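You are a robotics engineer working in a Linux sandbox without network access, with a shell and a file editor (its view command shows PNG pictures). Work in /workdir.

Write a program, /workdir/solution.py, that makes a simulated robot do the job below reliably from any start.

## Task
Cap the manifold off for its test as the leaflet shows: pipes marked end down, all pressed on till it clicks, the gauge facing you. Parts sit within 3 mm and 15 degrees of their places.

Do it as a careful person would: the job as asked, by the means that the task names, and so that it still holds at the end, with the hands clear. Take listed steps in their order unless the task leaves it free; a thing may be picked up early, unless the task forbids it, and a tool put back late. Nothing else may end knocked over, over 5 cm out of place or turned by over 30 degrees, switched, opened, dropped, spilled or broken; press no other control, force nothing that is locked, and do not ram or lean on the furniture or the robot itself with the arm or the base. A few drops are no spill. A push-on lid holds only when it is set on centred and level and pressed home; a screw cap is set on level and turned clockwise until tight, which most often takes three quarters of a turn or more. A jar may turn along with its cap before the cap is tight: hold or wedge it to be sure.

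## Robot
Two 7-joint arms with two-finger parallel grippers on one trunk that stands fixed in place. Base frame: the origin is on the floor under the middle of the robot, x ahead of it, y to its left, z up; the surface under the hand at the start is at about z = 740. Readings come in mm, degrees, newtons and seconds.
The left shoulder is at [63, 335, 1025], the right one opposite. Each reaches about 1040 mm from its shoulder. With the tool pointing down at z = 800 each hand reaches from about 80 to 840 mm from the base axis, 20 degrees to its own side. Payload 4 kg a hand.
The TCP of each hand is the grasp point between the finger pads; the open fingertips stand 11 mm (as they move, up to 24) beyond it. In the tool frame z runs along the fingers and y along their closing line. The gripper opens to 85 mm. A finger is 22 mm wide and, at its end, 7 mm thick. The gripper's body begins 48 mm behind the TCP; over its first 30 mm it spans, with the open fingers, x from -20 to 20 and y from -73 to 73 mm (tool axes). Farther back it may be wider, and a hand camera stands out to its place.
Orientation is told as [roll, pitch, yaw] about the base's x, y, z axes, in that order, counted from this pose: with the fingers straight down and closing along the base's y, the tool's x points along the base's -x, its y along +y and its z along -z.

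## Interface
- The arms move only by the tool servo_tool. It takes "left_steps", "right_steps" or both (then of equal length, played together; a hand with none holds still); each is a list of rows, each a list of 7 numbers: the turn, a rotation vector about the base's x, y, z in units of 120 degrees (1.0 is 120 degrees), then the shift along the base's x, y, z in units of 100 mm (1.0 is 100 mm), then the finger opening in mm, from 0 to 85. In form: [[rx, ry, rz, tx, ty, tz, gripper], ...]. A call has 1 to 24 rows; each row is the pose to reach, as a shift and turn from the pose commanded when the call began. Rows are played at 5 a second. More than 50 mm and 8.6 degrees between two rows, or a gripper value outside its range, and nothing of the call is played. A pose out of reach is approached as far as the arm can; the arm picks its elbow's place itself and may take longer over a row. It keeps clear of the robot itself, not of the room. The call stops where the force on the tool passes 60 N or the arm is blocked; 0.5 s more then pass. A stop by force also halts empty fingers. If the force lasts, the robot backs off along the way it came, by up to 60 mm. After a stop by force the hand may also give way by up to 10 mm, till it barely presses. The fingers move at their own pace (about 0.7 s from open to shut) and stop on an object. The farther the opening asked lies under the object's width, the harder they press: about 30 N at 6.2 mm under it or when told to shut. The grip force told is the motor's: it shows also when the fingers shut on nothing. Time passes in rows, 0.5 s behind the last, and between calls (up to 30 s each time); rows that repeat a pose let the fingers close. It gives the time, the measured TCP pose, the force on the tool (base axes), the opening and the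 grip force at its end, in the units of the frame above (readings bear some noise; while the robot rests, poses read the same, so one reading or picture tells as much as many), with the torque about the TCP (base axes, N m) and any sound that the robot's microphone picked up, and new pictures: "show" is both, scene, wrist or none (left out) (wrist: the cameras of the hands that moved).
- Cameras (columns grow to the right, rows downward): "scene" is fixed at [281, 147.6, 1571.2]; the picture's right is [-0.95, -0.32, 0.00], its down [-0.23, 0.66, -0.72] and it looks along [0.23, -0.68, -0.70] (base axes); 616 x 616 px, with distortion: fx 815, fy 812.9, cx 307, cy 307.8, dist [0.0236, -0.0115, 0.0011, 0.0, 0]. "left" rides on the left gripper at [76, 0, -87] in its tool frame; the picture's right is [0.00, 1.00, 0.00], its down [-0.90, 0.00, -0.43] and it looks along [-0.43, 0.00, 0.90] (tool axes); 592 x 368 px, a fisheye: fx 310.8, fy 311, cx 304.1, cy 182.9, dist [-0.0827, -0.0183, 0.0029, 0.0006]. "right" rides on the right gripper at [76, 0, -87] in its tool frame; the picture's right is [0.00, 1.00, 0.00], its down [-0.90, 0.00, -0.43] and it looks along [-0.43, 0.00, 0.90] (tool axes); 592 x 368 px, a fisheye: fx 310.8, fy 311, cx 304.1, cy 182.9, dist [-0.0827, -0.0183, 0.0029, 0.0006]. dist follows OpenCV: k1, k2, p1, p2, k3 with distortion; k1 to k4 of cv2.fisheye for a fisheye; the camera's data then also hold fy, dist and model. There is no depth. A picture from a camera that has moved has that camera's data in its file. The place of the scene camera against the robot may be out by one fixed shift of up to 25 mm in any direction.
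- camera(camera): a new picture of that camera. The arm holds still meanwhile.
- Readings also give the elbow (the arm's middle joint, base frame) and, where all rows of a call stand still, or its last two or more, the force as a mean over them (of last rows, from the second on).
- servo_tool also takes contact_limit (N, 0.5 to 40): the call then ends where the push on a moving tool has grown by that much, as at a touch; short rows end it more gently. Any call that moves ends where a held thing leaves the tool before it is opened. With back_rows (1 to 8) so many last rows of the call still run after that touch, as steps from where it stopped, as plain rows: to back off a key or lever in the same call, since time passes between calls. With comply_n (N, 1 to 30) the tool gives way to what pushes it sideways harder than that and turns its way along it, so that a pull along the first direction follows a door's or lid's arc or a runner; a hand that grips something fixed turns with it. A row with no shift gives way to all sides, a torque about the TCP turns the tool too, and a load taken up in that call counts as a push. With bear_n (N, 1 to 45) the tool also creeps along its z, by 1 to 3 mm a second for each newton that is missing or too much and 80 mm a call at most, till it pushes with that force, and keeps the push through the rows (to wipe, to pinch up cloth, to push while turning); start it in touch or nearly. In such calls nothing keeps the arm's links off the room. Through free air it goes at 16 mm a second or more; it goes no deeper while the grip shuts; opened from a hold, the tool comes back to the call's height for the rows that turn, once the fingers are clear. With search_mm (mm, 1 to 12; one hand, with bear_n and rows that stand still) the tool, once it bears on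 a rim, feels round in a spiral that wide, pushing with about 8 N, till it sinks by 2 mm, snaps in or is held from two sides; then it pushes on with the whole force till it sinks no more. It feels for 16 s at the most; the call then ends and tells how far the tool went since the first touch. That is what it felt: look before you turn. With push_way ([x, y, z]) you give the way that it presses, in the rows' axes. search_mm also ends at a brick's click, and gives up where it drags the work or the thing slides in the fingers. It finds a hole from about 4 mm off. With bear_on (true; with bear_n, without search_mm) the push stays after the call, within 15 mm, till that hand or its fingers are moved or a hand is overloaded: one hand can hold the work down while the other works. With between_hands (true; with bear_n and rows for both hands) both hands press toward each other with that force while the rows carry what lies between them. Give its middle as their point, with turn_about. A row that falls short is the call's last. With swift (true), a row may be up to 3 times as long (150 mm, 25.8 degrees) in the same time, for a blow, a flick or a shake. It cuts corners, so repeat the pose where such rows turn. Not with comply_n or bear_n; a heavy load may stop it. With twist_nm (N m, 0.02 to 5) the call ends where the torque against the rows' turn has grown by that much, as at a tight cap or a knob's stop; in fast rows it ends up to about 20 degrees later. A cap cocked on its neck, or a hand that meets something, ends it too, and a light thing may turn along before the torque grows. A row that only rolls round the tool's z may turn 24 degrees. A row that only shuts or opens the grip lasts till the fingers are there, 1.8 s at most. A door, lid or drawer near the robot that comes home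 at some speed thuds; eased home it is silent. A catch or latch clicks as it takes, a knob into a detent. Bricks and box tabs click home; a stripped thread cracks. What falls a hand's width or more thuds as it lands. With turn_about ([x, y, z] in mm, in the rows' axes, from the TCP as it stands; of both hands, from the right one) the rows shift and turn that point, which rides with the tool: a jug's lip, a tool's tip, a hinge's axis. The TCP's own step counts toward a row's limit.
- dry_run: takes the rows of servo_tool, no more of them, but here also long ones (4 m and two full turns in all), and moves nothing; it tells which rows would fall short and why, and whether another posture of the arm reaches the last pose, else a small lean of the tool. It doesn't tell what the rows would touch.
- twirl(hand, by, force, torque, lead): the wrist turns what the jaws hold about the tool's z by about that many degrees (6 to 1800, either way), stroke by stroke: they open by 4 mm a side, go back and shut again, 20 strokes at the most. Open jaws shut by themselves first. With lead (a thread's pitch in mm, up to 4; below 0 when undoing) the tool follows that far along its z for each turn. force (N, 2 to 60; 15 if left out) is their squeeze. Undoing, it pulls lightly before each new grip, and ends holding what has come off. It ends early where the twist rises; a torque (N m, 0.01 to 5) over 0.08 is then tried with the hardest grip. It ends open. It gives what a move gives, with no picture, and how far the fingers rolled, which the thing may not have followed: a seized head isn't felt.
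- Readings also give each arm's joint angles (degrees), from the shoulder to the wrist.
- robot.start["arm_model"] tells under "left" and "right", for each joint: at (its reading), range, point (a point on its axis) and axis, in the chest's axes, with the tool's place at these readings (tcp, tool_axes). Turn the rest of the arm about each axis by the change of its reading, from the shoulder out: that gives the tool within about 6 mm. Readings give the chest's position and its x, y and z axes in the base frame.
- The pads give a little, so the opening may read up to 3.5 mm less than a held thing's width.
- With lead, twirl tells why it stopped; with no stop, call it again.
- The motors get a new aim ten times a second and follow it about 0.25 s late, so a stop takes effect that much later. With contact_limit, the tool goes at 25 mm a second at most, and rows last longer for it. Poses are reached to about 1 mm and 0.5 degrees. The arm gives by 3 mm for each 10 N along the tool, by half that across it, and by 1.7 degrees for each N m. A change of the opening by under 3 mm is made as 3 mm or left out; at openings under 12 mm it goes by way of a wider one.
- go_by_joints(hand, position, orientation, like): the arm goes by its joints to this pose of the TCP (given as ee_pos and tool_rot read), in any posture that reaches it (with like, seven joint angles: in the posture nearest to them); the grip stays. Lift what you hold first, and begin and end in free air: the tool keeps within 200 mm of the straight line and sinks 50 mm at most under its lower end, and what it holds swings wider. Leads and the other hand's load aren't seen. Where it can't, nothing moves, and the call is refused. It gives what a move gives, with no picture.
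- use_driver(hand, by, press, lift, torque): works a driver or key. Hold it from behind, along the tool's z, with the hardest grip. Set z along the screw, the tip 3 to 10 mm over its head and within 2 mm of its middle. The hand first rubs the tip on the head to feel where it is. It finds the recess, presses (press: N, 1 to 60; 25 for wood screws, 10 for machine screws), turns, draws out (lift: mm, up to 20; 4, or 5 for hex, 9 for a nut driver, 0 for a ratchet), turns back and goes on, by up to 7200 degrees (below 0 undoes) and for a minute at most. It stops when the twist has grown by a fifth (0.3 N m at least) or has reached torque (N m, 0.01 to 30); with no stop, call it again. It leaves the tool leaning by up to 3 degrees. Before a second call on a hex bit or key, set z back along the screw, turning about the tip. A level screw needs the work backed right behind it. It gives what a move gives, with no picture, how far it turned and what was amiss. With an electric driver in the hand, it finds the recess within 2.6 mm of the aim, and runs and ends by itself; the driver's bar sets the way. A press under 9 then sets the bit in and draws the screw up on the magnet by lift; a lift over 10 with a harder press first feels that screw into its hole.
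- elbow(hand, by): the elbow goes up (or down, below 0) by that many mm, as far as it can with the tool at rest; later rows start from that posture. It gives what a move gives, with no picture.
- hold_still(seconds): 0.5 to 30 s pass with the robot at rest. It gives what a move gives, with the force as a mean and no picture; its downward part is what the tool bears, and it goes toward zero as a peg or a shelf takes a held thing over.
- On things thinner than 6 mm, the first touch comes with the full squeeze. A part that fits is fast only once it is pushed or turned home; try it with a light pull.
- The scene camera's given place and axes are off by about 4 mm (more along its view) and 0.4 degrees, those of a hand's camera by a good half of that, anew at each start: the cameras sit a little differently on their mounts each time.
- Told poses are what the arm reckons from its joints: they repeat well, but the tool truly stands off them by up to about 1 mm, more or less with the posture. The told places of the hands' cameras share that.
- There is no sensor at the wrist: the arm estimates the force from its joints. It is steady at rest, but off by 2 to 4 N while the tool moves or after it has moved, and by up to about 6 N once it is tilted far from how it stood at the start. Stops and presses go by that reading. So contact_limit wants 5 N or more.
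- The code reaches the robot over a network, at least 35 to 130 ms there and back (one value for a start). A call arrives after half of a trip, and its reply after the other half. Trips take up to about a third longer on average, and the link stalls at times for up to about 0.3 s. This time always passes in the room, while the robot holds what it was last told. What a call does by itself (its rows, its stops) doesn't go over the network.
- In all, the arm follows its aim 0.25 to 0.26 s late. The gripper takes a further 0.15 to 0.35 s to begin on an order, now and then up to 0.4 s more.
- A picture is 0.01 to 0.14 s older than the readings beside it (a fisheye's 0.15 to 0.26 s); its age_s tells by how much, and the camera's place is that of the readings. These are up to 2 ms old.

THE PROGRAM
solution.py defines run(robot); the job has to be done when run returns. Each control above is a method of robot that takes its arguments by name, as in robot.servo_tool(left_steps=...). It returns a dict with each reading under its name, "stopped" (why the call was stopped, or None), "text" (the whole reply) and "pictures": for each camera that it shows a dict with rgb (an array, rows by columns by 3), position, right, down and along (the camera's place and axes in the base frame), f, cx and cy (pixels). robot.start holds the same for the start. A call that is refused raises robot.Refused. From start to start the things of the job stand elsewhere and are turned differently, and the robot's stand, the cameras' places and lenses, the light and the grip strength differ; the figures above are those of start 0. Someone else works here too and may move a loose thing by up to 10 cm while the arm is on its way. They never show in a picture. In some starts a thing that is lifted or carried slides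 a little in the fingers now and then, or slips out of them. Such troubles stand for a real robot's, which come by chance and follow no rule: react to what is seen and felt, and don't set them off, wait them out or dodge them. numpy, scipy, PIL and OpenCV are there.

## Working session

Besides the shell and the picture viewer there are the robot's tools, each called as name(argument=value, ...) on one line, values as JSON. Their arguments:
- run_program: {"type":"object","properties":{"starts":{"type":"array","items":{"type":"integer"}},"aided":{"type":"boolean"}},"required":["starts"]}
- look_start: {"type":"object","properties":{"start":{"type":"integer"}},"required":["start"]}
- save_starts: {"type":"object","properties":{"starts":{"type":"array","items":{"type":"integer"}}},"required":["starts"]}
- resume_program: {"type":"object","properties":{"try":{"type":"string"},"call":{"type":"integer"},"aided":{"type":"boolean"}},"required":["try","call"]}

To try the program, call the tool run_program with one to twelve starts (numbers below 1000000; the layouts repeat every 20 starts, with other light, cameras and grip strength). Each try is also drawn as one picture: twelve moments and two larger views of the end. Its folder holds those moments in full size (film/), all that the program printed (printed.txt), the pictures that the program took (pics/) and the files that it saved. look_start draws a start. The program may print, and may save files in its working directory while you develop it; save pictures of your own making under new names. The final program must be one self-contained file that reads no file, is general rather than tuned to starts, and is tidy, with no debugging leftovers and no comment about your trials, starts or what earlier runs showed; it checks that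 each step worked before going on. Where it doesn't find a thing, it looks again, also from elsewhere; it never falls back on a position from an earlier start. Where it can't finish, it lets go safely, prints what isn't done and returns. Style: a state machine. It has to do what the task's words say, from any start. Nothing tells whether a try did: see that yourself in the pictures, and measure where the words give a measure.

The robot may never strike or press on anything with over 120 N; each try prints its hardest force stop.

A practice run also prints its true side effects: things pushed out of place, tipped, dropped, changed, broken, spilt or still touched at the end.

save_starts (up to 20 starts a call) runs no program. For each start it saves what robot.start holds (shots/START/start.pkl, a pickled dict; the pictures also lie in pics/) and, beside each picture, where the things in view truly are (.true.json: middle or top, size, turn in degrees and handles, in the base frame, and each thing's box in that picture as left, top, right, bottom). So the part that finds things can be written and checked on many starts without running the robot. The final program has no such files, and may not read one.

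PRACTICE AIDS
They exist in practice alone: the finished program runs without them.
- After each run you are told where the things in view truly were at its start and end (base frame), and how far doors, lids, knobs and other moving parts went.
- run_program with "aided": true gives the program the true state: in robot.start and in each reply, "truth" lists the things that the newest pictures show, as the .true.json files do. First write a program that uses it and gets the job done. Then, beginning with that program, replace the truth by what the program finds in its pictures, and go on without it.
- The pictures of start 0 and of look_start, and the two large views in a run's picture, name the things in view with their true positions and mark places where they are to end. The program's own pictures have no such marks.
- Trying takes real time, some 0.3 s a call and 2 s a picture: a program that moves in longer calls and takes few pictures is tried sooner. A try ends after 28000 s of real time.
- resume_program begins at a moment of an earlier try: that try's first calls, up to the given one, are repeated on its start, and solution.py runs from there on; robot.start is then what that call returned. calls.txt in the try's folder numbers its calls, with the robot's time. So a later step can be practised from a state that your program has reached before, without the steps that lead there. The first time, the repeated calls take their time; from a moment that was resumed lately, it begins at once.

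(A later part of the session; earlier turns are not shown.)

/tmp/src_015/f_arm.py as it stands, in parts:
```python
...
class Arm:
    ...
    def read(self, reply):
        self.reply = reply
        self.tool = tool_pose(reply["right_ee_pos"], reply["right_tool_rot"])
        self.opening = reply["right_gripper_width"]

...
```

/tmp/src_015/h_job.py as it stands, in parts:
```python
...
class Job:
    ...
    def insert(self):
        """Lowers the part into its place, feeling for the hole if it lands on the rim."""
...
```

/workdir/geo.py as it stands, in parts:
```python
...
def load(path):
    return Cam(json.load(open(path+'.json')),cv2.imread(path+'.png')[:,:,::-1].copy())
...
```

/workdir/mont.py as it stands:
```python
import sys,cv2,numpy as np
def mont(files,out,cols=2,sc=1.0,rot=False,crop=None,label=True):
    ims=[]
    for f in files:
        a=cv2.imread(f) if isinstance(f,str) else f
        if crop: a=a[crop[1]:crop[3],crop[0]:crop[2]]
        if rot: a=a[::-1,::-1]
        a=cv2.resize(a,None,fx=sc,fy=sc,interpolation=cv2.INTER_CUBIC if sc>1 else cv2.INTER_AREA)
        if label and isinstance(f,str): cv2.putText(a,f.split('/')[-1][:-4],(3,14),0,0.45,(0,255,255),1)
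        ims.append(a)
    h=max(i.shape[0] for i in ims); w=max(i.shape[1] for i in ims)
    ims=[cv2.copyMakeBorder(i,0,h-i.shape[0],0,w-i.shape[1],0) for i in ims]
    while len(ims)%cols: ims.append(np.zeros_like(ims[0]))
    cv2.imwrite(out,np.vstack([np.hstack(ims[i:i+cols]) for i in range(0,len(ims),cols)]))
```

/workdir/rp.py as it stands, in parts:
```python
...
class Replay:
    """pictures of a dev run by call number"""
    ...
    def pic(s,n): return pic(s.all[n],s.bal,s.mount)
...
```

```bash
cd /workdir; cat src/h_job.py; cat devhook.py
```

```text
# ------------------------------------------------------------------------------------ job

@dataclass
class Step:
    """A part that is to go on, and where that is in the manifold's frame."""
    name: str
    place: tuple
    tries: int = 0


def leaflet_steps():
    """The leaflet's order. Each row is filled from its far end, so that nothing is carried past a pipe."""
    far_first = list(zip(OUTLET_COLOURS, SPINDLES, OUTLETS))[::-1]
    steps = [Step(f"{colour} handle", spindle) for colour, spindle, _ in far_first]
    steps += [Step(f"{colour} pipe", outlet) for colour, _, outlet in far_first]
    steps += [Step(name, outlet) for name in ("liner", "stop end") for _, _, outlet in far_first]
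    return steps + [Step("gauge", PORT)]


# In the manifold's frame: the tool's poses for calibrating, and the points for surveying and searching.
CALIBRATION_VIEWS = [((60, 0, 150), (0, -22, 0)), ((82, -66, 150), (0, 0, 0)), ((82, 64, 150), (0, 0, 0)),
                     ((37, 0, 160), (0, 0, 0)), ((37, 0, 160), (0, 0, 90)), ((37, 0, 160), (0, 0, 180)),
                     ((-3, 0, 150), (0, -22, 180)), ((37, 0, 130), (0, 20, 180))]
SURVEY_POINTS = [(0, -200, 0), (-140, 0, 0), (20, 260, 0), (-140, 180, 0), (-140, -180, 0)]
SEARCH_POINTS = list(product((-300, -150, 0, 130), range(-420, 561, 140), [0]))
HEAVY = ("stop end", "gauge")  # these can sink far in the fingers
MOST_TRIES, MOST_MISHAPS = 8, 12


class Job:
    """The state machine. Each state is a method that returns the next one; None ends the job."""

    def __init__(self, robot):
        self.robot, self.arm, self.world = robot, Arm(robot), World()
        self.balance = colour_balance(robot.start["pictures"]["right"]["rgb"])
        self.mount = np.eye(4)
        self.steps = leaflet_steps()
        self.part = None  # the one being fitted
        self.last_known = None  # its position
        self.strayed = set()  # the parts that may lie any way up
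        self.views = []  # the close pictures of the part
        self.held = None  # the grasp, while the part is in the fingers
        self.clicks_due = 0
        self.tops = {}  # for each place, the tool's height at the last press there
        self.surveyed = False
        self.mishaps = 0

    def run(self):
        state = self.find_manifold
        while state:
            try:
                state = state()
            except (Slipped, Blocked, self.robot.Refused) as trouble:
                self.mishaps += 1
                print(f"{state.__name__}: {trouble.__doc__ or 'Refused.'} {trouble}")
                if state == self.give_up:
                    return
                state = self.give_up if self.mishaps > MOST_MISHAPS else self.back_off

    # Helpers

    @property
    def fitting(self):
        return FITTINGS[self.part.kind]

    @property
    def home(self):
        """The frame of the part once it is on."""
        return self.world.manifold.frame @ shift(*self.steps[0].place[:2], self.fitting.home)

    def picture(self):
        arm = self.arm
        return Picture(arm.reply["pictures"]["right"], arm.tool, arm.opening, self.balance, self.mount)

    def outline(self):
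        """Points on the hand and on what it holds, in the tool's frame."""
        if self.held:
            load = apply(self.held.in_hand, self.part.corners)
            return np.vstack([hand_points(round(self.held.width))[::3], load, load + 8 * Z])
        return np.vstack([hand_points(round(opening))[::3] for opening in (self.arm.opening, self.arm.grip)])

    def travel(self, goal, **options):
        self.arm.make_room(goal)
        legs = route(self.world, self.arm.aim, goal, self.outline())
        self.arm.follow(legs, CAREFUL if self.held else BRISK, **options)

    def look_from(self, tool):
        """A picture from this pose, or from as far above it as is safe."""
        rise, = self.world.headroom([apply(tool, self.outline())])
        self.travel(shift(z=max(rise, 0)) @ tool, **PICTURE)
        return self.picture()

    def first_reachable(self, grasps):
        return next((grasp for grasp in islice(grasps, 40) if self.arm.can_reach(grasp.tool)), None)

    def close_on(self, grasp):
        """Takes the part from just before this grasp, and tells whether it is in the fingers."""
        arm = self.arm
        arm.settle(grasp.backed(self.standoff(grasp)))
        if not arm.touch(grasp.tool):
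            arm.set_grip(0)
            if abs(arm.opening - grasp.width) < 3.5:
                x, _, z = apply(inverse(arm.tool), grasp.frame[:3, 3])
                in_hand = placed(grasp.in_hand, (x, grasp.in_hand[1, 3], z))
                self.held = Grasp(arm.tool, arm.tool @ in_hand, grasp.width, grasp.opening)
                self.part.frame = None
                return True
            arm.set_grip(grasp.opening)
        arm.move(grasp.backed(42), CAREFUL)
        self.strayed.add(self.part)
        return False

    def standoff(self, grasp):
        """How far back from a grasp the fingertips are just clear of the part."""
        return fingertip(grasp.opening) - apply(grasp.in_hand, self.part.corners)[:, 2].min() + 6

    def let_go(self):
        """Opens the fingers and draws them off the part."""
        held, self.held = self.held, None
        self.part.frame = self.arm.tool @ held.in_hand
        self.last_known = self.part.position
        self.arm.set_grip(held.width + 12)
        self.arm.move(self.arm.aim @ shift(z=-self.standoff(held) - 8), CAREFUL)

    # States

    def find_manifold(self):
        manifold = self.world.manifold
        manifold.frame = self.world.seek(self.picture(), manifold) if self.arm.reply["pictures"] else None
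        for x, y in product((480, 600, 360), (-500, -700, -300)):
            if manifold.frame is not None:
                return self.calibrate
            self.arm.move(tool_pose((x, y, BENCH + 290)), **PICTURE)
            manifold.frame = self.world.seek(self.picture(), manifold)
        return self.give_up if manifold.frame is None else self.calibrate

    def calibrate(self):
        """Measures the manifold and the camera's mount together."""
        manifold = self.world.manifold
        self.mount = np.eye(4)
        pictures = [self.look_from(manifold.frame @ tool_pose(*view)) for view in CALIBRATION_VIEWS]
        found = calibrate(pictures, manifold.frame)
        if found is None:
            self.world.decoys.append((str(manifold), manifold.position))
            raise Blocked("the manifold's sockets were not made out")
        self.mount, manifold.frame = found
        self.world.bench = manifold.position[2]
        return self.survey

    def survey(self):
        world = self.world
        for point in apply(world.manifold.frame, SURVEY_POINTS):
            world.update(self.look_from(viewpoint(point, 270)))
            if all(part.frame is not None for part in world.parts):
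                break
        self.surveyed = True
        return self.choose

    def choose(self):
        if not self.steps:
            return self.finish
        step, world = self.steps[0], self.world
        step.tries += 1
        if step.tries > MOST_TRIES:
            return self.give_up
        if self.part is None:
            def distance(part):
                return np.inf if part.frame is None else length(part.position - world.manifold.position)

            self.part = min((part for part in world.loose() if str(part) == step.name), key=distance)
            self.last_known = world.manifold.position
            self.clicks_due = self.arm.clicks + self.fitting.clicks
        return self.search if self.part.frame is None else self.locate

    def search(self):
        """Looks over the bench, from where the part was last outward, then again from other sides."""
        world, part = self.world, self.part
        self.strayed.add(part)
        self.arm.grip = 85
        points = sorted(apply(world.manifold.frame, SEARCH_POINTS), key=lambda point: length(point - self.last_known))
        for count, yaw, least in ((6, 0, GOOD), (3, 180, 0.4), (len(points), 0, 0.4), (16, 90, POOR)):
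            for view in filter(within_reach, (viewpoint(point, 280, 12, yaw) for point in points[:count])):
                picture = self.look_from(view)
                part.frame = world.seek(picture, part, True, least)
                if part.frame is not None:
                    return self.locate
        return self.give_up

    def locate(self):
        """Takes a close look at the part, from several sides if it may have fallen."""
        world, part, any_way = self.world, self.part, self.part in self.strayed
        self.last_known = part.position
        self.arm.grip = 85 if any_way else self.fitting.width + 16
        sides = [(8, 0), (35, 0), (35, 90), (35, 180), (35, -50)] if any_way else [(8, 0)]
        views = [viewpoint(part.position, 170, *side) for side in sides]
        self.views = [self.look_from(view) for view in list(filter(within_reach, views))[:4] or views[:1]]
        part.frame = world.examine(self.views, part, any_way)
        if part.frame is None:
            if any_way:
                world.decoys.append((str(part), self.last_known))
            part.frame = world.seek(self.views[-1], part, any_way=True)
            self.strayed.add(part)
            return self.choose
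        if any_way and part.kind == "pipe" and marked_end(self.views, part.frame) > 0:
            part.frame = part.frame @ turn(X, 180)
        frame = part.frame
        world.update(self.views[0])
        part.frame = frame
        return self.grasp

    def grasp(self):
        """Takes an upright part as it has to be held for fitting, after a last look."""
        world, part, arm = self.world, self.part, self.arm
        grasps = fitting_grasps(world, part)
        grasp = self.first_reachable(grasps) if part in self.strayed else next(grasps, None)
        if grasp is None:
            return self.right
        arm.grip = grasp.opening
        self.travel(grasp.backed(self.standoff(grasp) + 6), **PICTURE)
        picture = self.picture()
        frame, _ = world.fit([self.views[0], picture], part, grasp.frame, ON_BENCH[:2 if part.kind in ROUND else 3])
        found = world.agreement([picture], part, frame)
        if found.seen > 0.5 and found.match < POOR or length((frame - grasp.frame)[:3, 3]) > 3:
            return self.choose
        grasp = Grasp(frame @ inverse(grasp.in_hand), frame, grasp.width, grasp.opening)
        return self.carry if self.close_on(grasp) else self.choose

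    def right(self):
        """Takes a part that has fallen over or is hemmed in, to set it down in the open."""
        grasp = self.first_reachable(righting_grasps(self.world, self.part))
        self.strayed.add(self.part)
        if grasp is None:
            return self.choose
        self.arm.grip = grasp.opening
        self.travel(grasp.backed(max(self.standoff(grasp), 42)))
        return self.put_down if self.close_on(grasp) else self.choose

    def put_down(self):
        world, part, arm = self.world, self.part, self.arm
        spots = free_spots(world, part)
        place = self.first_reachable(place for rest in rests_by_merit(part)
                                     for place in islice(placements(world, part, self.held, rest, spots), 12))
        if place is None:
            place = self.held
        arm.move(shift(z=15) @ arm.aim, CAREFUL)
        self.travel(shift(z=15) @ place.tool)
        arm.settle(shift(z=12) @ place.tool)
        arm.touch(shift(z=-0.5) @ place.tool, 6)
        self.let_go()
        self.strayed.add(part)
        return self.choose

    def carry(self):
        """Brings the part over its place, and looks how it sits in the fingers."""
        arm, part, held = self.arm, self.part, self.held
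        self.travel(shift(z=self.fitting.depth + 20) @ self.home @ inverse(held.in_hand), **PICTURE)
        if abs(arm.opening - held.width) > 3.5:
            raise Slipped()
        picture, frame = self.picture(), arm.tool @ held.in_hand
        if part.kind == "pipe" and marked_end([picture], frame) > 0:
            self.held = Grasp(arm.tool, frame @ turn(X, 180), held.width, held.opening)
            return self.put_down
        if part.kind in HEAVY:
            window = Window(picture, part, frame, self.world.others(), margin=16)
            frame, _ = refine([window], frame, [(*arm.tool[:3, 2], 0, 0, 0)], step=4)
            if agreement([window], frame).quality > POOR:
                self.held = Grasp(arm.tool, frame, held.width, held.opening)
        return self.insert

    def insert(self):
        """Lowers the part into its place, feeling for the hole if it lands on the rim."""
        arm, fitting = self.arm, self.fitting
        home = self.home @ inverse(self.held.in_hand)

        def entered():
            return fitting.depth - (arm.tool - home)[2, 3] > 5

        for spiral in (4, 7):
            arm.settle(shift(z=fitting.depth + 3.5) @ home)
            arm.touch(shift(z=fitting.short) @ home, 9)
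            if not entered():
                arm.bear(9, 5, search_mm=spiral)
            if entered():
                self.let_go()
                return self.press
        return self.put_down

    def press(self):
        """Presses the part home with the closed fingertips, till it clicks and stands at its height."""
        arm, part, step = self.arm, self.part, self.steps[0]
        home = self.home @ shift(z=part.corners[:, 2].max() + fingertip(0)) @ DOWN
        arm.set_grip(0)
        for force in (36, 41, 45):
            arm.settle(placed(home, (*home[:2, 3], arm.aim[2, 3])))
            if not arm.touch(shift(z=-9) @ home):
                break
            arm.bear(force, 7)
            top = arm.tool[2, 3]
            arm.move(shift(z=50) @ arm.aim, CAREFUL, **(PICTURE if part.kind == "liner" else {}))
            if part.kind == "liner" and top < self.tops[step.place] + 0.6:  # a liner adds little height
                if self.world.agreement([self.picture()], part, self.home).match < POOR:
                    break
            if abs(top - home[2, 3]) < 2.8 and (arm.clicks >= self.clicks_due or force == 45):
                self.tops[step.place] = top
                return self.tick_off
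        self.strayed.add(part)
        return self.choose

    def tick_off(self):
        if self.arm.clicks < self.clicks_due:
            print(f"The {self.part} stands at its height, but no click was heard.")
        self.part.frame = self.home
        self.world.seated.append(self.part)
        self.steps.pop(0)
        self.part = None
        return self.choose

    def back_off(self):
        """After a slip or a stop: takes stock, and draws the hand away."""
        arm = self.arm
        if self.held and abs(arm.opening - self.held.width) > 3.5:
            self.held, self.last_known = None, placed(arm.tool, (*arm.tool[:2, 3], self.world.bench))[:3, 3]
        arm.move(arm.aim @ shift(z=-25), CAREFUL)
        if not self.surveyed:
            return self.find_manifold
        self.strayed.add(self.part)
        return self.put_down if self.held else self.choose

    def give_up(self):
        print("Not done:", ", ".join(step.name for step in self.steps))
        if self.held:
            self.put_down()
        return self.finish

    def finish(self):
        self.arm.grip = 85
        self.arm.move(placed(self.arm.aim, (*self.arm.aim[:2, 3], BENCH + 300)))
        if not self.steps:
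            print("The manifold is capped off.")


def run(robot):
    Job(robot).run()


# ===== development hooks (not part of the final program)
import pickle as _pickle, time as _time, traceback as _tb
def plog(*a):
    with open('log.txt', 'a') as f: print(*a, file=f)
_KNOWN = ('time_s','left_','right_ee','right_tool','right_ft','right_mean','right_wrist','right_grip','right_joint','right_elbow','right joints','chest','left joints','stopped in')
class _Spy:
    def __init__(s, robot): s.r = robot; s.start = robot.start; s.Refused = robot.Refused; s.n = 0; s.all = [robot.start]; s.truth = robot.start.get('truth')
    def __getattr__(s, name):
        def call(**kw):
            try: r = getattr(s.r, name)(**kw)
            except s.r.Refused as e:
                plog('   REFUSED', name, e); s.all.append(str(e)); raise
            s.n += 1; s.all.append({k: v for k, v in r.items()})
            rows = kw.get('right_steps') or kw.get('left_steps') or []
            opt = ' '.join(f'{k}={v}' for k, v in kw.items() if 'steps' not in k)
            if name == 'dry_run': plog('   ', s.n, 'dry', r['text'][:150]); return r
            if r.get('truth') is not None: s.truth = r['truth']
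            extra = [l for l in r['text'].split('\n') if not l.startswith(_KNOWN)]
            plog('   ', s.n, len(rows), opt, r['right_ee_pos'], r['right_tool_rot'], 'F', np.round(r['right_ft_force']).tolist(), 'w', r['right_gripper_width'], 't', r['time_s'], (r['stopped'] or '')[:70], ' | '.join(extra)[:200])
            return r
        return call
def _r(v, n=1): return np.round(np.asarray(v, float), n).tolist()
def _wrap(name):
    f = getattr(Job, name)
    def g(self):
        t = _time.process_time()
        plog(name.upper(), self.part or '')
        out = f(self)
        part = self.part
        if name == 'calibrate': plog('  manifold', _r(self.world.manifold.position, 2), _r(heading(self.world.manifold.frame[:3, 0]), 2), 'mount', _r(self.mount[:3, 3]), _r(turn_between(np.eye(4), self.mount), 2))
        if name == 'survey': plog('  ', [(str(b), None if b.frame is None else _r(b.position, 0)) for b in self.world.parts])
        if name in ('locate', 'search') and part.frame is not None: plog('  at', _r(part.position), 'lean', _r(lean(part.frame)), 'hd', _r(heading(part.frame[:3, 0])), 'q', name == 'locate' and _r(self.world.agreement(self.views, part, part.frame).quality, 2))
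        if name in ('grasp', 'carry', 'right') and self.held:
            plog('  in hand', _r(self.held.in_hand[:3, 3]))
            tr = [apply(inverse(self.arm.tool), x.get('centre') or x.get('middle')) for x in self.robot.truth or [] if part.kind in x['name']]
            if tr: plog('  true   ', _r(min(tr, key=length)))
        if name == 'press': plog('  clicks', self.arm.clicks, self.clicks_due)
        if _time.process_time() - t > 2: plog('  cpu', _r(_time.process_time() - t))
        return out
    g.__name__ = name
    setattr(Job, name, g)
for _n in 'find_manifold calibrate survey search locate grasp right put_down carry insert press back_off give_up finish'.split(): _wrap(_n)
_agreement = World.agreement
def _agr(self, pictures, body, frame):
    a = _agreement(self, pictures, body, frame)
    import sys
    caller = sys._getframe(1).f_code.co_name
    if caller in ('grasp', 'check', 'examine'): plog('  agree', caller, _r([a.seen, a.match, a.spill], 2), _r(frame[:3, 3]))
    return a
World.agreement = _agr
def run(robot):
    spy = _Spy(robot)
    try: Job(spy).run()
    except Exception: plog(_tb.format_exc()); print(_tb.format_exc()[-600:])
    _pickle.dump(spy.all, open('replies.pkl', 'wb'))
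```

```bash
cd /workdir; cat rp.py vt.py seg.sh states.py; ./seg.sh 015_start5 14 60 260
```

```text
from vt import *
import re
class Replay:
    """pictures of a dev run by call number"""
    def __init__(s,run):
        s.all=[r for r in pickle.load(open(f'/workdir/runs/{run}/replies.pkl','rb')) if not isinstance(r,str)]
        s.log=open(f'/workdir/runs/{run}/log.txt').read().split('\n')
        s.bal=colour_balance(s.all[0]['pictures']['right']['rgb'])
        l=[x for x in s.log if x.startswith('  manifold')][-1]; v=[float(x) for x in re.findall(r'-?\d+\.\d+',l)]
        s.manifold=pose(v[:3],Z*v[3]); s.mount=pose(v[4:7],v[7:10])
        s.shots=[]; st=None
        for x in s.log:
            m=re.match(r'([A-Z_]+) (.*)',x)
            if m: st=m.groups()
            m=re.match(r'\s+(\d+) \d+ show=wrist',x)
            if m: s.shots.append((int(m.group(1)),*st))
    def pic(s,n): return pic(s.all[n],s.bal,s.mount)
    def tool(s,n): return toolpose(s.all[n])
    def world(s):
        W=World(); W.manifold.frame=s.manifold; W.bench=s.manifold[2,3]; W.rack.frame=shift(585,-310,W.bench); return W
def body(name):
    for k in FITTINGS:
        if name.endswith(k): return Body(k,name[:-len(k)].strip() or None)
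import glob,pickle,sys,time
exec(''.join(open(f).read() for f in sorted(glob.glob('/workdir/src/[a-y]_*.py'))))
from mont import mont
R0=np.diag([-1.,1,-1])
def toolpose(r):
    T=np.eye(4); T[:3,:3]=Rotation.from_euler('xyz',r['right_tool_rot'],degrees=True).as_matrix()@R0; T[:3,3]=r['right_ee_pos']; return T
def views(s,run='011'): return pickle.load(open(f'/workdir/runs/{run}_start{s}/views.pkl','rb'))
def pic(r,bal,mount=np.eye(4)): return Picture(r['pictures']['right'],toolpose(r),r['right_gripper_width'],bal,mount)
def overlay(p,bodies,sc=2,col=(255,0,255),usable=False):
    a=np.clip(p.rgb,0,255).astype(np.uint8)[:,:,::-1].copy()
    if usable: a[p.usable==0]=a[p.usable==0]//2+np.array([0,60,0],np.uint8)
    a=cv2.resize(a,None,fx=sc,fy=sc,interpolation=cv2.INTER_CUBIC)
    for b in bodies:
        for s in b.solids:
            c=apply(b.frame,s.corners)
            if s.axis is None:
                for i in range(8):
                    for j in range(i):
                        if bin(i^j).count('1')==1:
                            uv=(p.project(np.linspace(c[i],c[j],12))+.5)*sc-.5
                            cv2.polylines(a,[(uv*16).astype(np.int32)],False,col,1,cv2.LINE_AA,4)
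            else:
                uv=(p.project(c)+.5)*sc-.5
                cv2.polylines(a,[cv2.convexHull((uv*16).astype(np.int32))],True,col,1,cv2.LINE_AA,4)
    return a
def showwin(w,frame,sc=1):
    a=np.clip(w.sample(w.picture.rgb),0,255).astype(np.uint8)[:,:,::-1].copy()
    c=w.draw(frame); e=(c!=np.roll(c,1,0))|(c!=np.roll(c,1,1))
    a=a.copy(); a[w.weights[w.looks.index(w.body.solids[0].look)]<.5]//=2; a[e]=(255,0,255)
    return cv2.resize(a,None,fx=sc,fy=sc,interpolation=cv2.INTER_NEAREST)
import json
CAMT=np.eye(4); CAMT[:3,:3]=Rotation.from_matrix(np.array([[0,1,0],[-.902,0,-.431],[-.431,0,.902]]).T).as_matrix(); CAMT[:3,3]=(76,0,-87)
def filepic(path,opening=85,bal=None,mount=np.eye(4)):
    d=json.load(open(path+'.json')); d['rgb']=cv2.imread(path+'.png')[:,:,::-1].copy()
    if bal is None: bal=colour_balance(cv2.imread(path.rsplit('/',1)[0]+'/000_right.png')[:,:,::-1])
    C=np.eye(4); C[:3,:3]=np.array([d['right'],d['down'],d['along']]).T; C[:3,3]=d['position']
    p=Picture(d,C@inverse(CAMT),opening,bal,mount); p.tool=C@inverse(CAMT); return p
#!/bin/bash
# seg.sh run from to : log lines between call numbers
awk -v a=$2 -v b=$3 '{ if ($1 ~ /^[0-9]+$/) n=$1; if (n>=a && n<=b) print }' runs/$1/log.txt | sed 's/^ *//; s/stopped in row \([0-9]*\) (right hand)/STOP\1/; s/, /,/g; s/the force on the tool changed by as muc/touch/; s/\.0\b//g' | cut -c1-${4:-170}
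import re,sys,glob
AB=dict(FIND_MANIFOLD='F',CALIBRATE='Cal',SURVEY='Sv',LOCATE='l',GRASP='g',CARRY='c',INSERT='i',PRESS='p',SEARCH='SEARCH',RIGHT='RIGHT',PUT_DOWN='PUT',BACK_OFF='BACK',GIVE_UP='GIVEUP',FINISH='end')
for d in sorted(glob.glob(f'runs/{sys.argv[1]}_start*'),key=lambda d:int(d.split('start')[1])):
    seq=[];cur=None;n=0
    txt=open(d+'/log.txt').read()
    for l in txt.split('\n'):
        m=re.match(r'\s+(\d+) \d+',l)
        if m: n=int(m.group(1))
        m=re.match(r'([A-Z_]+) (.*)',l)
        if m and m.group(1) in AB:
            if cur is None or cur[0]!=m.group(2) or cur[1][-1]=='p' and m.group(1)=='LOCATE' and m.group(2) in('liner','stop end'): cur=[m.group(2),[],n]; seq.append(cur)
            cur[1].append(AB[m.group(1)])
    odd=[f"[{nm}@{n}: {' '.join(s)}]" for nm,s,n in seq if nm and s!=list('lgcip')]
    print(d[5:],'parts',sum(1 for x in seq if x[0]),'searches',txt.count('search_mm'),'pops',txt.count('pop'),'TRACEBACK' if 'Traceback' in txt else '',' '.join(odd))
14 15 show=wrist [480.8,-724.4,922.8] [-0.1,0,0] F [1,-3,0] w 85.3 t 46.3  
[('gauge',[585,-766,788]),('red handle',[377,-609,750]),('yellow handle',[469,-554,750]),('green handle',[599,-830,750]),('blue handle',[485,-660,750]),('red pipe',[559,-286,789]),('yellow pipe',[663,-286,789]),('green pipe',[506,-286,789]),('blue pipe',[611,-
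cpu 2.7
LOCATE blue handle
15 9 show=wrist [536.6,-660.1,833] [0,-0.1,0] F [1,-0,-1] w 30.4 t 49.6  
agree examine [1,0.97,0] [484.9,-660.6,750]
at [484.9,-660.6,750] lean 0 hd 47.7 q 0.96
GRASP blue handle
16 11 show=wrist [484.3,-661.3,795.1] [0.2,0,47.8] F [2,-1,-1] w 30.4 t 52.5  
agree grasp [1,0.92,0] [485.1,-660.6,750]
17 4  [484.6,-661.2,788.8] [0.2,0,47.8] F [1,-1,-0] w 30.4 t 53.9  
18 4  [485.5,-660.6,789.8] [-0.3,-0.1,47.8] F [1,-1,-1] w 30.4 t 55.3  
19 4  [484.5,-659.9,788.5] [0.2,0,47.8] F [0,-1,0] w 30.4 t 56.6  
20 6 contact_limit=8 [485.3,-660.7,766.6] [-0.2,-0.1,47.7] F [1,-1,1] w 30.4 t 58.4  
21 2  [485.4,-660.6,766.7] [-0.2,-0.1,47.7] F [0,-1,0] w 14 t 59.9  
in hand [0.3,0,16.6]
true    [-0.8,0,16.7]
CARRY blue handle
22 16 show=wrist [583.7,-653.5,858.1] [-0.2,0.2,-0.1] F [0,0,0] w 14 t 63.7  
in hand [0.3,0,16.6]
true    [-0.4,0.6,15.1]
INSERT blue handle
23 5  [583.8,-653.3,841.1] [-0.2,0.2,-0.1] F [-0,-1,0] w 14 t 65.2  
24 4 contact_limit=9 [583.7,-653.5,835.6] [-0.2,0.2,-0.1] F [-1,-1,0] w 14 t 66.8 STOP4: touch 
25 5 bear_n=9 search_mm=4 [583,-653,827.8] [-0.2,0,-0.1] F [-0,-1,1] w 14 t 69.9 STOP5: it sank and bears again,or is held fro the right tool went since the first touch: [-1,0.6,-7.5]
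26 2  [583,-653,827.8] [-0.2,0,-0.1] F [-0,-1,1] w 26.5 t 71.2  
27 2  [583.4,-653.1,858.1] [-0.3,0,-0.1] F [-1,-1,-1] w 26.5 t 72.2  
PRESS blue handle
28 2  [583.4,-653.1,858] [-0.2,0,-0.1] F [-1,-1,-0] w 0 t 73.7  
29 4  [583.4,-653.1,858] [-0.2,0,-0.1] F [-1,-1,-0] w 0 t 75  
30 6 contact_limit=8 [582.6,-653.1,845.6] [-0.2,0.1,-0.1] F [-2,-1,1] w 0 t 76.8 STOP6: touch 
31 7 bear_n=36 [582.3,-653.1,844.3] [-0.3,-0.3,0] F [-12,6,36] w 0 t 78.8  heard: snap
32 4  [582.7,-653.6,870.2] [-0.3,0,-0.1] F [-1,-0,0] w 0 t 80.1  
clicks 1 1
LOCATE green handle
33 10 show=wrist [630.1,-777.8,853.5] [-0.6,-0.2,0] F [0,0,1] w 29.9 t 83.8  right hand out of reach,approached as far as the arm can: row 5 (row 5: joint 4 at its end (1 is at the shoulder); short by 21 mm and 0 degrees)
agree examine [1,0.93,0] [599.6,-829.9,750]
at [599.6,-829.9,750] lean 0 hd -23.5 q 0.93
GRASP green handle
RIGHT green handle
34 dry every row is in reach
35 14  [627.2,-778.7,856.9] [-0.8,0.2,3.1] F [-1,-0,-1] w 52.8 t 87.9  right hand out of reach,approached as far as the arm can: row 2 (row 2: joint 4 at its end (1 is at the shoulder); short by 5 mm and 3 degrees)
36 13  [622.5,-782.7,849.2] [-1,1.3,9.2] F [-0,-1,-0] w 52.8 t 89.4  right hand out of reach,approached as far as the arm can: row 2 (row 2: joint 4 at its end (1 is at the shoulder); short by 9 mm and 7 degrees)
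37 13  [619.1,-785.6,842.8] [-1.1,2.4,15.2] F [1,0,-1] w 52.8 t 90.8  right hand out of reach,approached as far as the arm can: row 2 (row 2: joint 4 at its end (1 is at the shoulder); short by 8 mm and 6 degrees)
38 12  [614.7,-792.7,832.3] [-1.5,4.9,26.5] F [4,2,1] w 53.3 t 93  right hand out of reach,approached as far as the arm can: row 3 (row 3: joint 4 at its end (1 is at the shoulder); short by 8 mm and 6 degrees)
BACK_OFF green handle
39 2  [612.9,-791.3,854.9] [-1.8,4.9,26.3] F [-0,-1,-1] w 52.8 t 94.3  
LOCATE green handle
40 10 show=wrist [612.7,-791.2,856] [-1.9,4.9,26.3] F [0,-1,-1] w 84.8 t 95.6  right hand out of reach,approached as far as the arm can: row 1 (row 1: joint 4 at its end (1 is at the shoulder); short by 15 mm and 0 degrees)
41 16 show=wrist [572,-797.5,857.9] [0,0,-49.8] F [0,-2,2] w 84.8 t 99.4  
agree examine [1,0.93,0] [599.2,-829.3,750]
at [599.2,-829.3,750] lean 0 hd -23.5 q 0.94
GRASP green handle
RIGHT green handle
cpu 2.6
LOCATE green handle
42 12 show=wrist [556.2,-829.5,858.3] [0.2,0.1,0] F [0,-0,0] w 84.8 t 105.5  
43 12 show=wrist [571.7,-796.5,858.2] [0,-0.4,-49.9] F [1,-2,0] w 84.8 t 108.6  
agree examine [0.89,0.92,0] [599.1,-829.6,750]
at [599.1,-829.6,750] lean 0 hd -23.5 q 0.92
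GRASP green handle
RIGHT green handle
cpu 2.5
LOCATE green handle
44 12 show=wrist [556.3,-830.2,858.6] [0.2,-0.2,-0.2] F [1,0,1] w 84.8 t 114.3  
45 12 show=wrist [571.8,-797.2,858] [0,-0.1,-49.8] F [0,-1,-0] w 84.8 t 117.3  
agree examine [0.9,0.92,0] [599.2,-829.6,750]
at [599.2,-829.6,750] lean 0 hd -23.7 q 0.92
GRASP green handle
RIGHT green handle
46 dry every row is in reach
47 7  [588.1,-821.4,870.2] [-0.2,-0.4,-27.2] F [0,-1,0] w 26 t 121.5  right hand out of reach,approached as far as the arm can: row 5 (row 5: joint 4 at its end (1 is at the shoulder); short by 7 mm and 3 degrees)
48 9  [592.1,-826.1,789.3] [0.2,-0.1,-23.5] F [1,-0,-0] w 26 t 123.9  
49 5 contact_limit=8 [591.8,-825.5,771.6] [0.2,0,-23.5] F [0,-2,-1] w 26 t 125.4  
50 2  [591.7,-825.9,772.1] [0.2,-0.1,-23.5] F [-0,-2,-1] w 14 t 127  
in hand [-8.3,0,22.1]
true    [-9.2,-0.5,22.1]
PUT_DOWN green handle
51 dry every row is in reach
52 1  [592.1,-827.1,787.1] [0.2,-0.1,-23.5] F [0,-1,-0] w 14 t 128  
53 19  [458.2,-674.2,828.4] [0.1,-0.3,-1.5] F [2,-1,0] w 14 t 132.6  
54 4  [448.2,-664.2,787.1] [0.1,-0.1,0] F [-1,1,1] w 14 t 134  
55 4  [448.3,-664.2,784.8] [0.1,-0.1,0] F [-1,0,1] w 14 t 135.3  
56 4  [449,-663.4,783.7] [0.1,-0.1,0] F [-1,0,1] w 14 t 136.7  
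57 4  [448.5,-664.3,783.8] [0.1,-0.1,0] F [-1,0,1] w 14 t 138  
58 4 contact_limit=6 [448.9,-664.2,772.3] [-0.3,0.1,0] F [-1,0,2] w 14 t 139.3  
59 2  [448.9,-664.5,771.2] [-0.3,0.1,0] F [-1,0,1] w 26 t 140.7  
60 2  [448.6,-664.2,796.7] [-0.3,0.1,0] F [0,-0,-1] w 26 t 141.6  
LOCATE green handle
```

```bash
cd /workdir; cat > /tmp/am.py <<'E'
import pickle,numpy as np
s=pickle.load(open('shots/0/start.pkl','rb'))
m=s['arm_model']['right']
print(m.keys() if isinstance(m,dict) else type(m))
for k,v in m.items(): 
    if k=='joints':
        for j in v: print(j)
    else: print(k,v)
E
python3 /tmp/am.py; ./seg.sh 015_start5 60 64 200; grep -n "gauge" runs/015_start5/log.txt | head -20
```

```text
dict_keys(['at', 'range', 'point', 'axis', 'slides', 'tcp', 'tool_axes'])
at [0.62, 5.52, 34.41, 97.62, -3.26, 77.93, -145.66]
range [[-175.0, 175.0], [-126.0, 126.0], [-175.0, 175.0], [2.0, 145.0], [-175.0, 175.0], [-117.0, 117.0], [-175.0, 175.0]]
point [[60.0, -330.0, -128.4], [60.1, -335.4, 0.0], [80.4, -341.5, 209.4], [104.1, -336.0, 418.5], [275.9, -445.6, 374.2], [361.5, -503.9, 351.9], [361.5, -503.4, 184.5]]
axis [[0.0, 0.0, 1.0], [-0.0109, 0.9999, 0.0], [-0.0962, -0.001, -0.9954], [0.5534, 0.8311, -0.0543], [-0.8073, 0.5513, 0.2106], [0.5642, 0.8257, 0.0012], [0.0006, -0.0019, 1.0]]
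slides [False, False, False, False, False, False, False]
tcp [361.4, -503.2, 42.4]
tool_axes [[-1.0, 0.0002, 0.0006], [0.0002, 1.0, 0.0019], [-0.0006, 0.0019, -1.0]]
60 2  [448.6,-664.2,796.7] [-0.3,0.1,0] F [0,-0,-1] w 26 t 141.6  
LOCATE green handle
61 7 show=wrist [509.6,-664.6,832.8] [-0.1,0.4,0] F [-1,-1,-1] w 85.3 t 143.6  
62 8 show=wrist [414.7,-664.4,833.2] [-0.1,0.2,0.1] F [-0,-2,-0] w 85.3 t 145.8  
63 17 show=wrist [457.8,-708.3,833.1] [-0.2,0,90.1] F [1,-1,-0] w 85.3 t 149.8  
64 17 show=wrist [500.3,-665,832.8] [-0.2,0,-179.8] F [1,-2,0] w 85.3 t 153.9  
agree examine [1,0.88,0] [457.1,-664.8,750]
at [457.1,-664.8,750] lean 0 hd 0 q 0.88
GRASP green handle
19:   [('gauge', [585.0, -766.0, 788.0]), ('red handle', [377.0, -609.0, 750.0]), ('yellow handle', [469.0, -554.0, 750.0]), ('green handle', [599.0, -830.0, 750.0]), ('blue handle', [485.0, -660.0, 750.0]), ('red pipe', [559.0, -286.0, 789.0]), ('yellow pipe', [663.0, -286.0, 789.0]), ('green pipe', [506.0, -286.0, 789.0]), ('blue pipe', [611.0, -286.0, 789.0]), ('liner', [559.0, -334.0, 758.0]), ('liner', [507.0, -334.0, 758.0]), ('liner', [610.0, -334.0, 758.0]), ('liner', [662.0, -334.0, 758.0]), ('stop end', [493.0, -474.0, 755.0]), ('stop end', [503.0, -397.0, 755.0]), ('stop end', [427.0, -490.0, 755.0]), ('stop end', None)]
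571:LOCATE gauge
575:GRASP gauge
585:CARRY gauge
590:INSERT gauge
601:PRESS gauge
606:LOCATE gauge
614:LOCATE gauge
622:SEARCH gauge
627:LOCATE gauge
634:SEARCH gauge
641:LOCATE gauge
648:SEARCH gauge
660:LOCATE gauge
668:SEARCH gauge
680:LOCATE gauge
688:SEARCH gauge
700:LOCATE gauge
708:GRASP gauge
709:RIGHT gauge
```

```bash
cd /workdir; python3 states.py 015 | cut -c1-420; cat > /tmp/sl.py <<'E'
import re,glob,numpy as np,sys
for d in sorted(glob.glob(f'runs/{sys.argv[1]}_start*')):
    L=open(d+'/log.txt').read().split('\n'); st=None; g=None; out=[]
    for i,l in enumerate(L):
        m=re.match(r'([A-Z_]+) (.*)',l)
        if m: st,nm=m.groups()
        if l.startswith('  in hand'): ih=np.array(eval(l[9:]))
        if l.startswith('  true'):
            v=np.array(eval(l[7:]))
            if st=='GRASP': g=v
            if st=='CARRY' and g is not None and np.abs(v-g).max()>2 and np.abs(v-g).max()<40: out.append(f'{nm} {np.round(v-g,1).tolist()} est-true {np.round(ih-v,1).tolist()}')
        if 'left the tool' in l: out.append(f'SLIP {nm} {st}')
    print(d,out)
E
python3 /tmp/sl.py 015
```

```text
015_start0 parts 17 searches 3 pops 0  
015_start2 parts 5 searches 0 pops 0  [red handle@61: l g c BACK SEARCH l g c i p] [blue pipe@91: l g c BACK SEARCH l g RIGHT l g RIGHT l g RIGHT l g RIGHT l g RIGHT l g RIGHT l g RIGHT GIVEUP end]
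015_start4 parts 17 searches 3 pops 2  [yellow handle@49: l l g c i p]
015_start5 parts 17 searches 4 pops 2  [green handle@32: l g RIGHT BACK l g RIGHT l g RIGHT l g RIGHT PUT l g c i p] [yellow handle@81: l l g c i p] [gauge@327: l g c i p l l SEARCH l SEARCH l SEARCH l SEARCH l SEARCH l g RIGHT GIVEUP end]
015_start7 parts 17 searches 5 pops 0  [green handle@31: l g RIGHT PUT l g c i p]
015_start9 parts 17 searches 3 pops 0  
015_start10 parts 17 searches 4 pops 0  [green handle@28: l g l l g c i p]
015_start12 parts 17 searches 7 pops 1  [yellow handle@48: l l g c i p]
015_start13 parts 17 searches 1 pops 0  [blue handle@13: l g l SEARCH l g c i p]
015_start16 parts 17 searches 2 pops 0  [green handle@28: l g RIGHT l g RIGHT PUT l g c i p]
runs/015_start0 []
runs/015_start10 ['yellow handle [-0.1, 0.5, -2.5] est-true [0.7, 0.1, 2.2]', 'red handle [-0.5, 0.1, -2.1] est-true [0.5, 0.1, 1.8]']
runs/015_start12 []
runs/015_start13 []
runs/015_start16 []
runs/015_start2 ['SLIP red handle CARRY', 'SLIP blue pipe CARRY']
runs/015_start4 []
runs/015_start5 []
runs/015_start7 []
runs/015_start9 []
```

```bash
cd /workdir; sed -n '571,720p' runs/015_start5/log.txt | grep -v "show=wrist" | sed 's/^ *//; s/, /,/g' | cut -c1-170; cat > /tmp/v1.py <<'E'
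import sys; sys.path.insert(0,'/workdir')
from rp import *
R=Replay('015_start5'); ns=[n for n,s,p in R.shots if p=='gauge']
print([(n,s[:1]) for n,s,p in R.shots if p=='gauge'])
for t in R.all[ns[-1]].get('truth',[]): 
    if 'gauge' in t['name']: print(t)
ims=[np.clip(R.pic(n).rgb,0,255).astype(np.uint8)[:,:,::-1] for n in ns[-4:]]
cv2.imwrite('/workdir/v/a.png',np.vstack([np.hstack(ims[:2]),np.hstack(ims[2:])]))
E
python3 /tmp/v1.py
```

```text
LOCATE gauge
agree examine [1.0,0.8,0.0] [575.0,-767.7,788.0]
at [575.0,-767.7,788.0] lean 0.0 hd -2.0 q 0.8
GRASP gauge
agree grasp [0.99,0.98,0.0] [574.7,-767.7,788.0]
330 4  [575.5,-767.6,853.3] [-0.2,0.1,-0.8] F [-0.0,-0.0,1.0] w 65.5 t 674.1  
331 4  [575.1,-768.0,854.3] [0.1,-0.1,-1.1] F [0.0,-0.0,0.0] w 65.5 t 675.5  
332 4  [574.0,-767.4,853.1] [0.1,-0.1,-1.1] F [0.0,0.0,1.0] w 65.5 t 676.8  
333 13 contact_limit=8 [574.4,-767.5,803.5] [0.1,0.0,-1.1] F [2.0,0.0,1.0] w 65.5 t 680.0  
334 2  [574.8,-767.3,803.9] [-0.1,0.3,-1.1] F [2.0,-0.0,1.0] w 49.1 t 682.0  
in hand [-0.0,0.0,15.9]
true    [-6.3,0.4,14.9]
CARRY gauge
335 19  [580.7,-528.4,905.6] [-0.1,0.2,-0.3] F [0.0,-2.0,-2.0] w 49.1 t 686.4  
in hand [-0.0,0.0,15.1]
true    [-6.7,0.7,15.6]
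INSERT gauge
337 5  [583.5,-432.0,878.2] [-0.1,0.3,0.2] F [-1.0,-1.0,0.0] w 49.1 t 690.6  
338 6 contact_limit=9 [583.3,-432.0,875.7] [-0.1,0.3,0.2] F [-2.0,-1.0,1.0] w 49.1 t 691.9 stopped in row 4 (right hand): the force on the tool changed by as muc 
339 5 bear_n=9 search_mm=4 [583.2,-430.6,875.5] [-0.3,0.2,-0.3] F [-3.0,-2.0,7.0] w 48.9 t 709.0  the right tool went since the first touch: [0.0,1.4,-0.1]
340 4  [584.1,-429.6,875.6] [-0.4,0.2,-0.3] F [-1.0,-2.0,2.0] w 48.9 t 710.4  
341 4  [582.8,-431.3,876.1] [0.3,-0.2,0.1] F [1.0,0.0,-2.0] w 48.9 t 711.7  
342 4  [583.3,-432.7,878.6] [-0.1,0.1,0.1] F [1.0,0.0,-1.0] w 48.9 t 713.0  
343 6 contact_limit=9 [583.0,-432.8,875.5] [-0.1,0.1,0.1] F [-0.0,-0.0,0.0] w 48.9 t 714.3 stopped in row 3 (right hand): the force on the tool changed by as muc 
344 5 bear_n=9 search_mm=7 [593.8,-435.0,841.8] [0.9,-4.4,-0.3] F [0.0,-2.0,2.0] w 48.9 t 731.6 stopped in row 5 (right hand): it sank and bears again,or is held fro the 
345 2  [593.8,-435.0,841.8] [0.9,-4.4,-0.3] F [0.0,-2.0,1.0] w 61.6 t 732.9  
346 4  [589.8,-436.1,900.1] [0.8,-4.5,-0.3] F [0.0,-0.0,-1.0] w 61.6 t 734.3  
PRESS gauge
347 2  [589.9,-435.9,899.9] [0.9,-4.5,-0.3] F [0.0,-0.0,-1.0] w 0.0 t 736.0  
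348 4  [583.3,-432.6,899.8] [0.0,-0.3,0.2] F [0.0,-0.0,0.0] w 0.0 t 737.4  
349 2 contact_limit=8 [583.5,-432.5,894.8] [0.0,-0.3,0.2] F [0.0,-0.0,0.0] w 0.0 t 738.3  
clicks 12 13
LOCATE gauge
agree examine [0.32,0.75,0.03] [627.6,-431.0,783.4]
at [540.4,-396.0,752.0] lean 90.0 hd -179.0 q -0.04
cpu 2.9
LOCATE gauge
354 19  [602.9,-405.0,878.8] [0.1,0.0,38.9] F [1.0,-1.0,-1.0] w 84.8 t 757.6  
agree examine [0.25,0.65,0.1] [612.1,-439.4,790.0]
cpu 3.2
SEARCH gauge
359 19  [596.5,-402.4,914.0] [-0.3,-0.3,39.0] F [-1.0,-0.0,-1.0] w 84.8 t 777.5  
at [620.1,-434.9,786.0] lean 0.0 hd 0.0 q False
LOCATE gauge
agree examine [0.29,0.58,0.02] [617.8,-433.9,787.0]
cpu 3.1
SEARCH gauge
366 19  [613.7,-410.7,929.0] [-0.1,-0.4,38.9] F [0.0,-1.0,-2.0] w 84.8 t 804.3  
at [637.3,-397.5,764.1] lean 73.0 hd -1.5 q False
cpu 3.7
LOCATE gauge
agree examine [0.14,0.41,0.18] [621.2,-427.5,778.4]
cpu 3.3
SEARCH gauge
374 19  [617.4,-403.1,918.1] [-0.3,-0.5,39.0] F [0.0,0.0,-0.0] w 84.8 t 835.6  
380 19  [574.1,-434.9,932.6] [0.0,0.1,140.7] F [0.0,-1.0,-1.0] w 84.8 t 858.2  
at [701.3,-355.3,752.0] lean 90.0 hd -23.0 q False
cpu 7.4
LOCATE gauge
383 19  [741.9,-365.2,931.9] [-0.3,-0.2,39.0] F [-0.0,0.0,1.0] w 84.8 t 869.4  
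agree examine [0.12,0.5,0.01] [617.0,-442.6,783.0]
cpu 4.3
SEARCH gauge
388 19  [733.0,-393.2,939.7] [-0.2,-0.2,39.1] F [0.0,0.0,-0.0] w 84.8 t 890.6  
394 19  [676.3,-435.0,932.7] [-0.2,-0.2,140.7] F [-2.0,-1.0,-1.0] w 84.8 t 913.5  
at [678.2,-245.5,752.0] lean 90.0 hd -165.0 q False
cpu 8.7
LOCATE gauge
397 19  [724.0,-249.7,939.8] [0.0,0.0,39.1] F [-0.0,-0.0,-0.0] w 84.8 t 925.7  
agree examine [0.99,0.0,0.0] [640.0,-230.4,770.0]
cpu 4.3
SEARCH gauge
402 19  [728.6,-259.8,953.3] [-0.2,-0.1,38.8] F [0.0,-2.0,1.0] w 84.8 t 947.3  
405 13  [599.9,-264.4,932.7] [0.0,-0.3,0.0] F [1.0,-2.0,-1.0] w 84.8 t 957.0  
409 19  [675.6,-295.2,931.9] [0.2,-0.2,140.9] F [-0.0,0.0,-1.0] w 84.8 t 973.8  
at [666.0,-31.9,760.1] lean 73.0 hd -19.5 q False
cpu 7.9
LOCATE gauge
411 19  [639.6,-82.4,881.2] [-0.3,0.0,39.2] F [-0.0,-0.0,-0.0] w 84.8 t 981.9  
414 19  [648.4,-28.3,880.0] [-0.2,-0.2,5.1] F [0.0,-1.0,-0.0] w 84.8 t 992.2  right hand out of reach,approached as far as the arm can: row 13 (row 13: joint 7 at its end
agree examine [1.0,0.94,0.46] [653.7,-22.2,752.0]
at [653.7,-22.2,752.0] lean 90.0 hd -95.0 q 0.48
GRASP gauge
RIGHT gauge
416 dry every row is in reach
417 14  [655.3,-4.7,806.7] [0.1,-0.1,84.9] F [0.0,-2.0,-2.0] w 60.8 t 998.3  
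418 5  [655.0,-5.1,788.7] [0.1,-0.1,84.8] F [1.0,-1.0,-1.0] w 60.8 t 999.9  
419 6 contact_limit=8 [654.5,-5.0,764.9] [0.1,0.0,84.8] F [-0.0,-1.0,-1.0] w 60.8 t 1001.6  
420 2  [654.4,-5.0,765.0] [0.1,0.0,84.8] F [-0.0,-1.0,-1.0] w 0.0 t 1003.5  
421 2  [654.8,-4.5,765.3] [0.1,0.0,84.8] F [-1.0,-1.0,-2.0] w 61.1 t 1005.1  
422 3  [655.5,-5.2,806.8] [0.0,-0.1,84.8] F [1.0,-2.0,-0.0] w 61.1 t 1006.2  
GIVE_UP gauge
FINISH gauge
423 6  [653.3,-6.3,1010.0] [-0.3,-0.2,84.8] F [0.0,-1.0,-1.0] w 85.3 t 1009.2  right hand out of reach,approached as far as the arm can: row 6 (row 6: joint 4 at its end 
[(328, 'L'), (329, 'G'), (336, 'C'), (350, 'L'), (351, 'L'), (352, 'L'), (353, 'L'), (355, 'L'), (356, 'L'), (357, 'L'), (358, 'L'), (360, 'S'), (361, 'S'), (362, 'L'), (363, 'L'), (364, 'L'), (365, 'L'), (367, 'S'), (368, 'S'), (369, 'S'), (370, 'L'), (371, 'L'), (372, 'L'), (373, 'L'), (375, 'S'), (376, 'S'), (377, 'S'), (378, 'S'), (379, 'S'), (381, 'S'), (382, 'S'), (384, 'L'), (385, 'L'), (386, 'L'), (387, 'L'), (389, 'S'), (390, 'S'), (391, 'S'), (392, 'S'), (393, 'S'), (395, 'S'), (396, 'S'), (398, 'L'), (399, 'L'), (400, 'L'), (401, 'L'), (403, 'S'), (404, 'S'), (406, 'S'), (407, 'S'), (408, 'S'), (410, 'S'), (412, 'L'), (413, 'L'), (415, 'L')]
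{'name': 'pressure gauge', 'centre': [619.0, -434.0, 788.0], 'size': [49.0, 24.0, 84.0], 'yaw': -91.0, 'tilt': 0, 'foot_top_z': [746.0, 830.0]}
```

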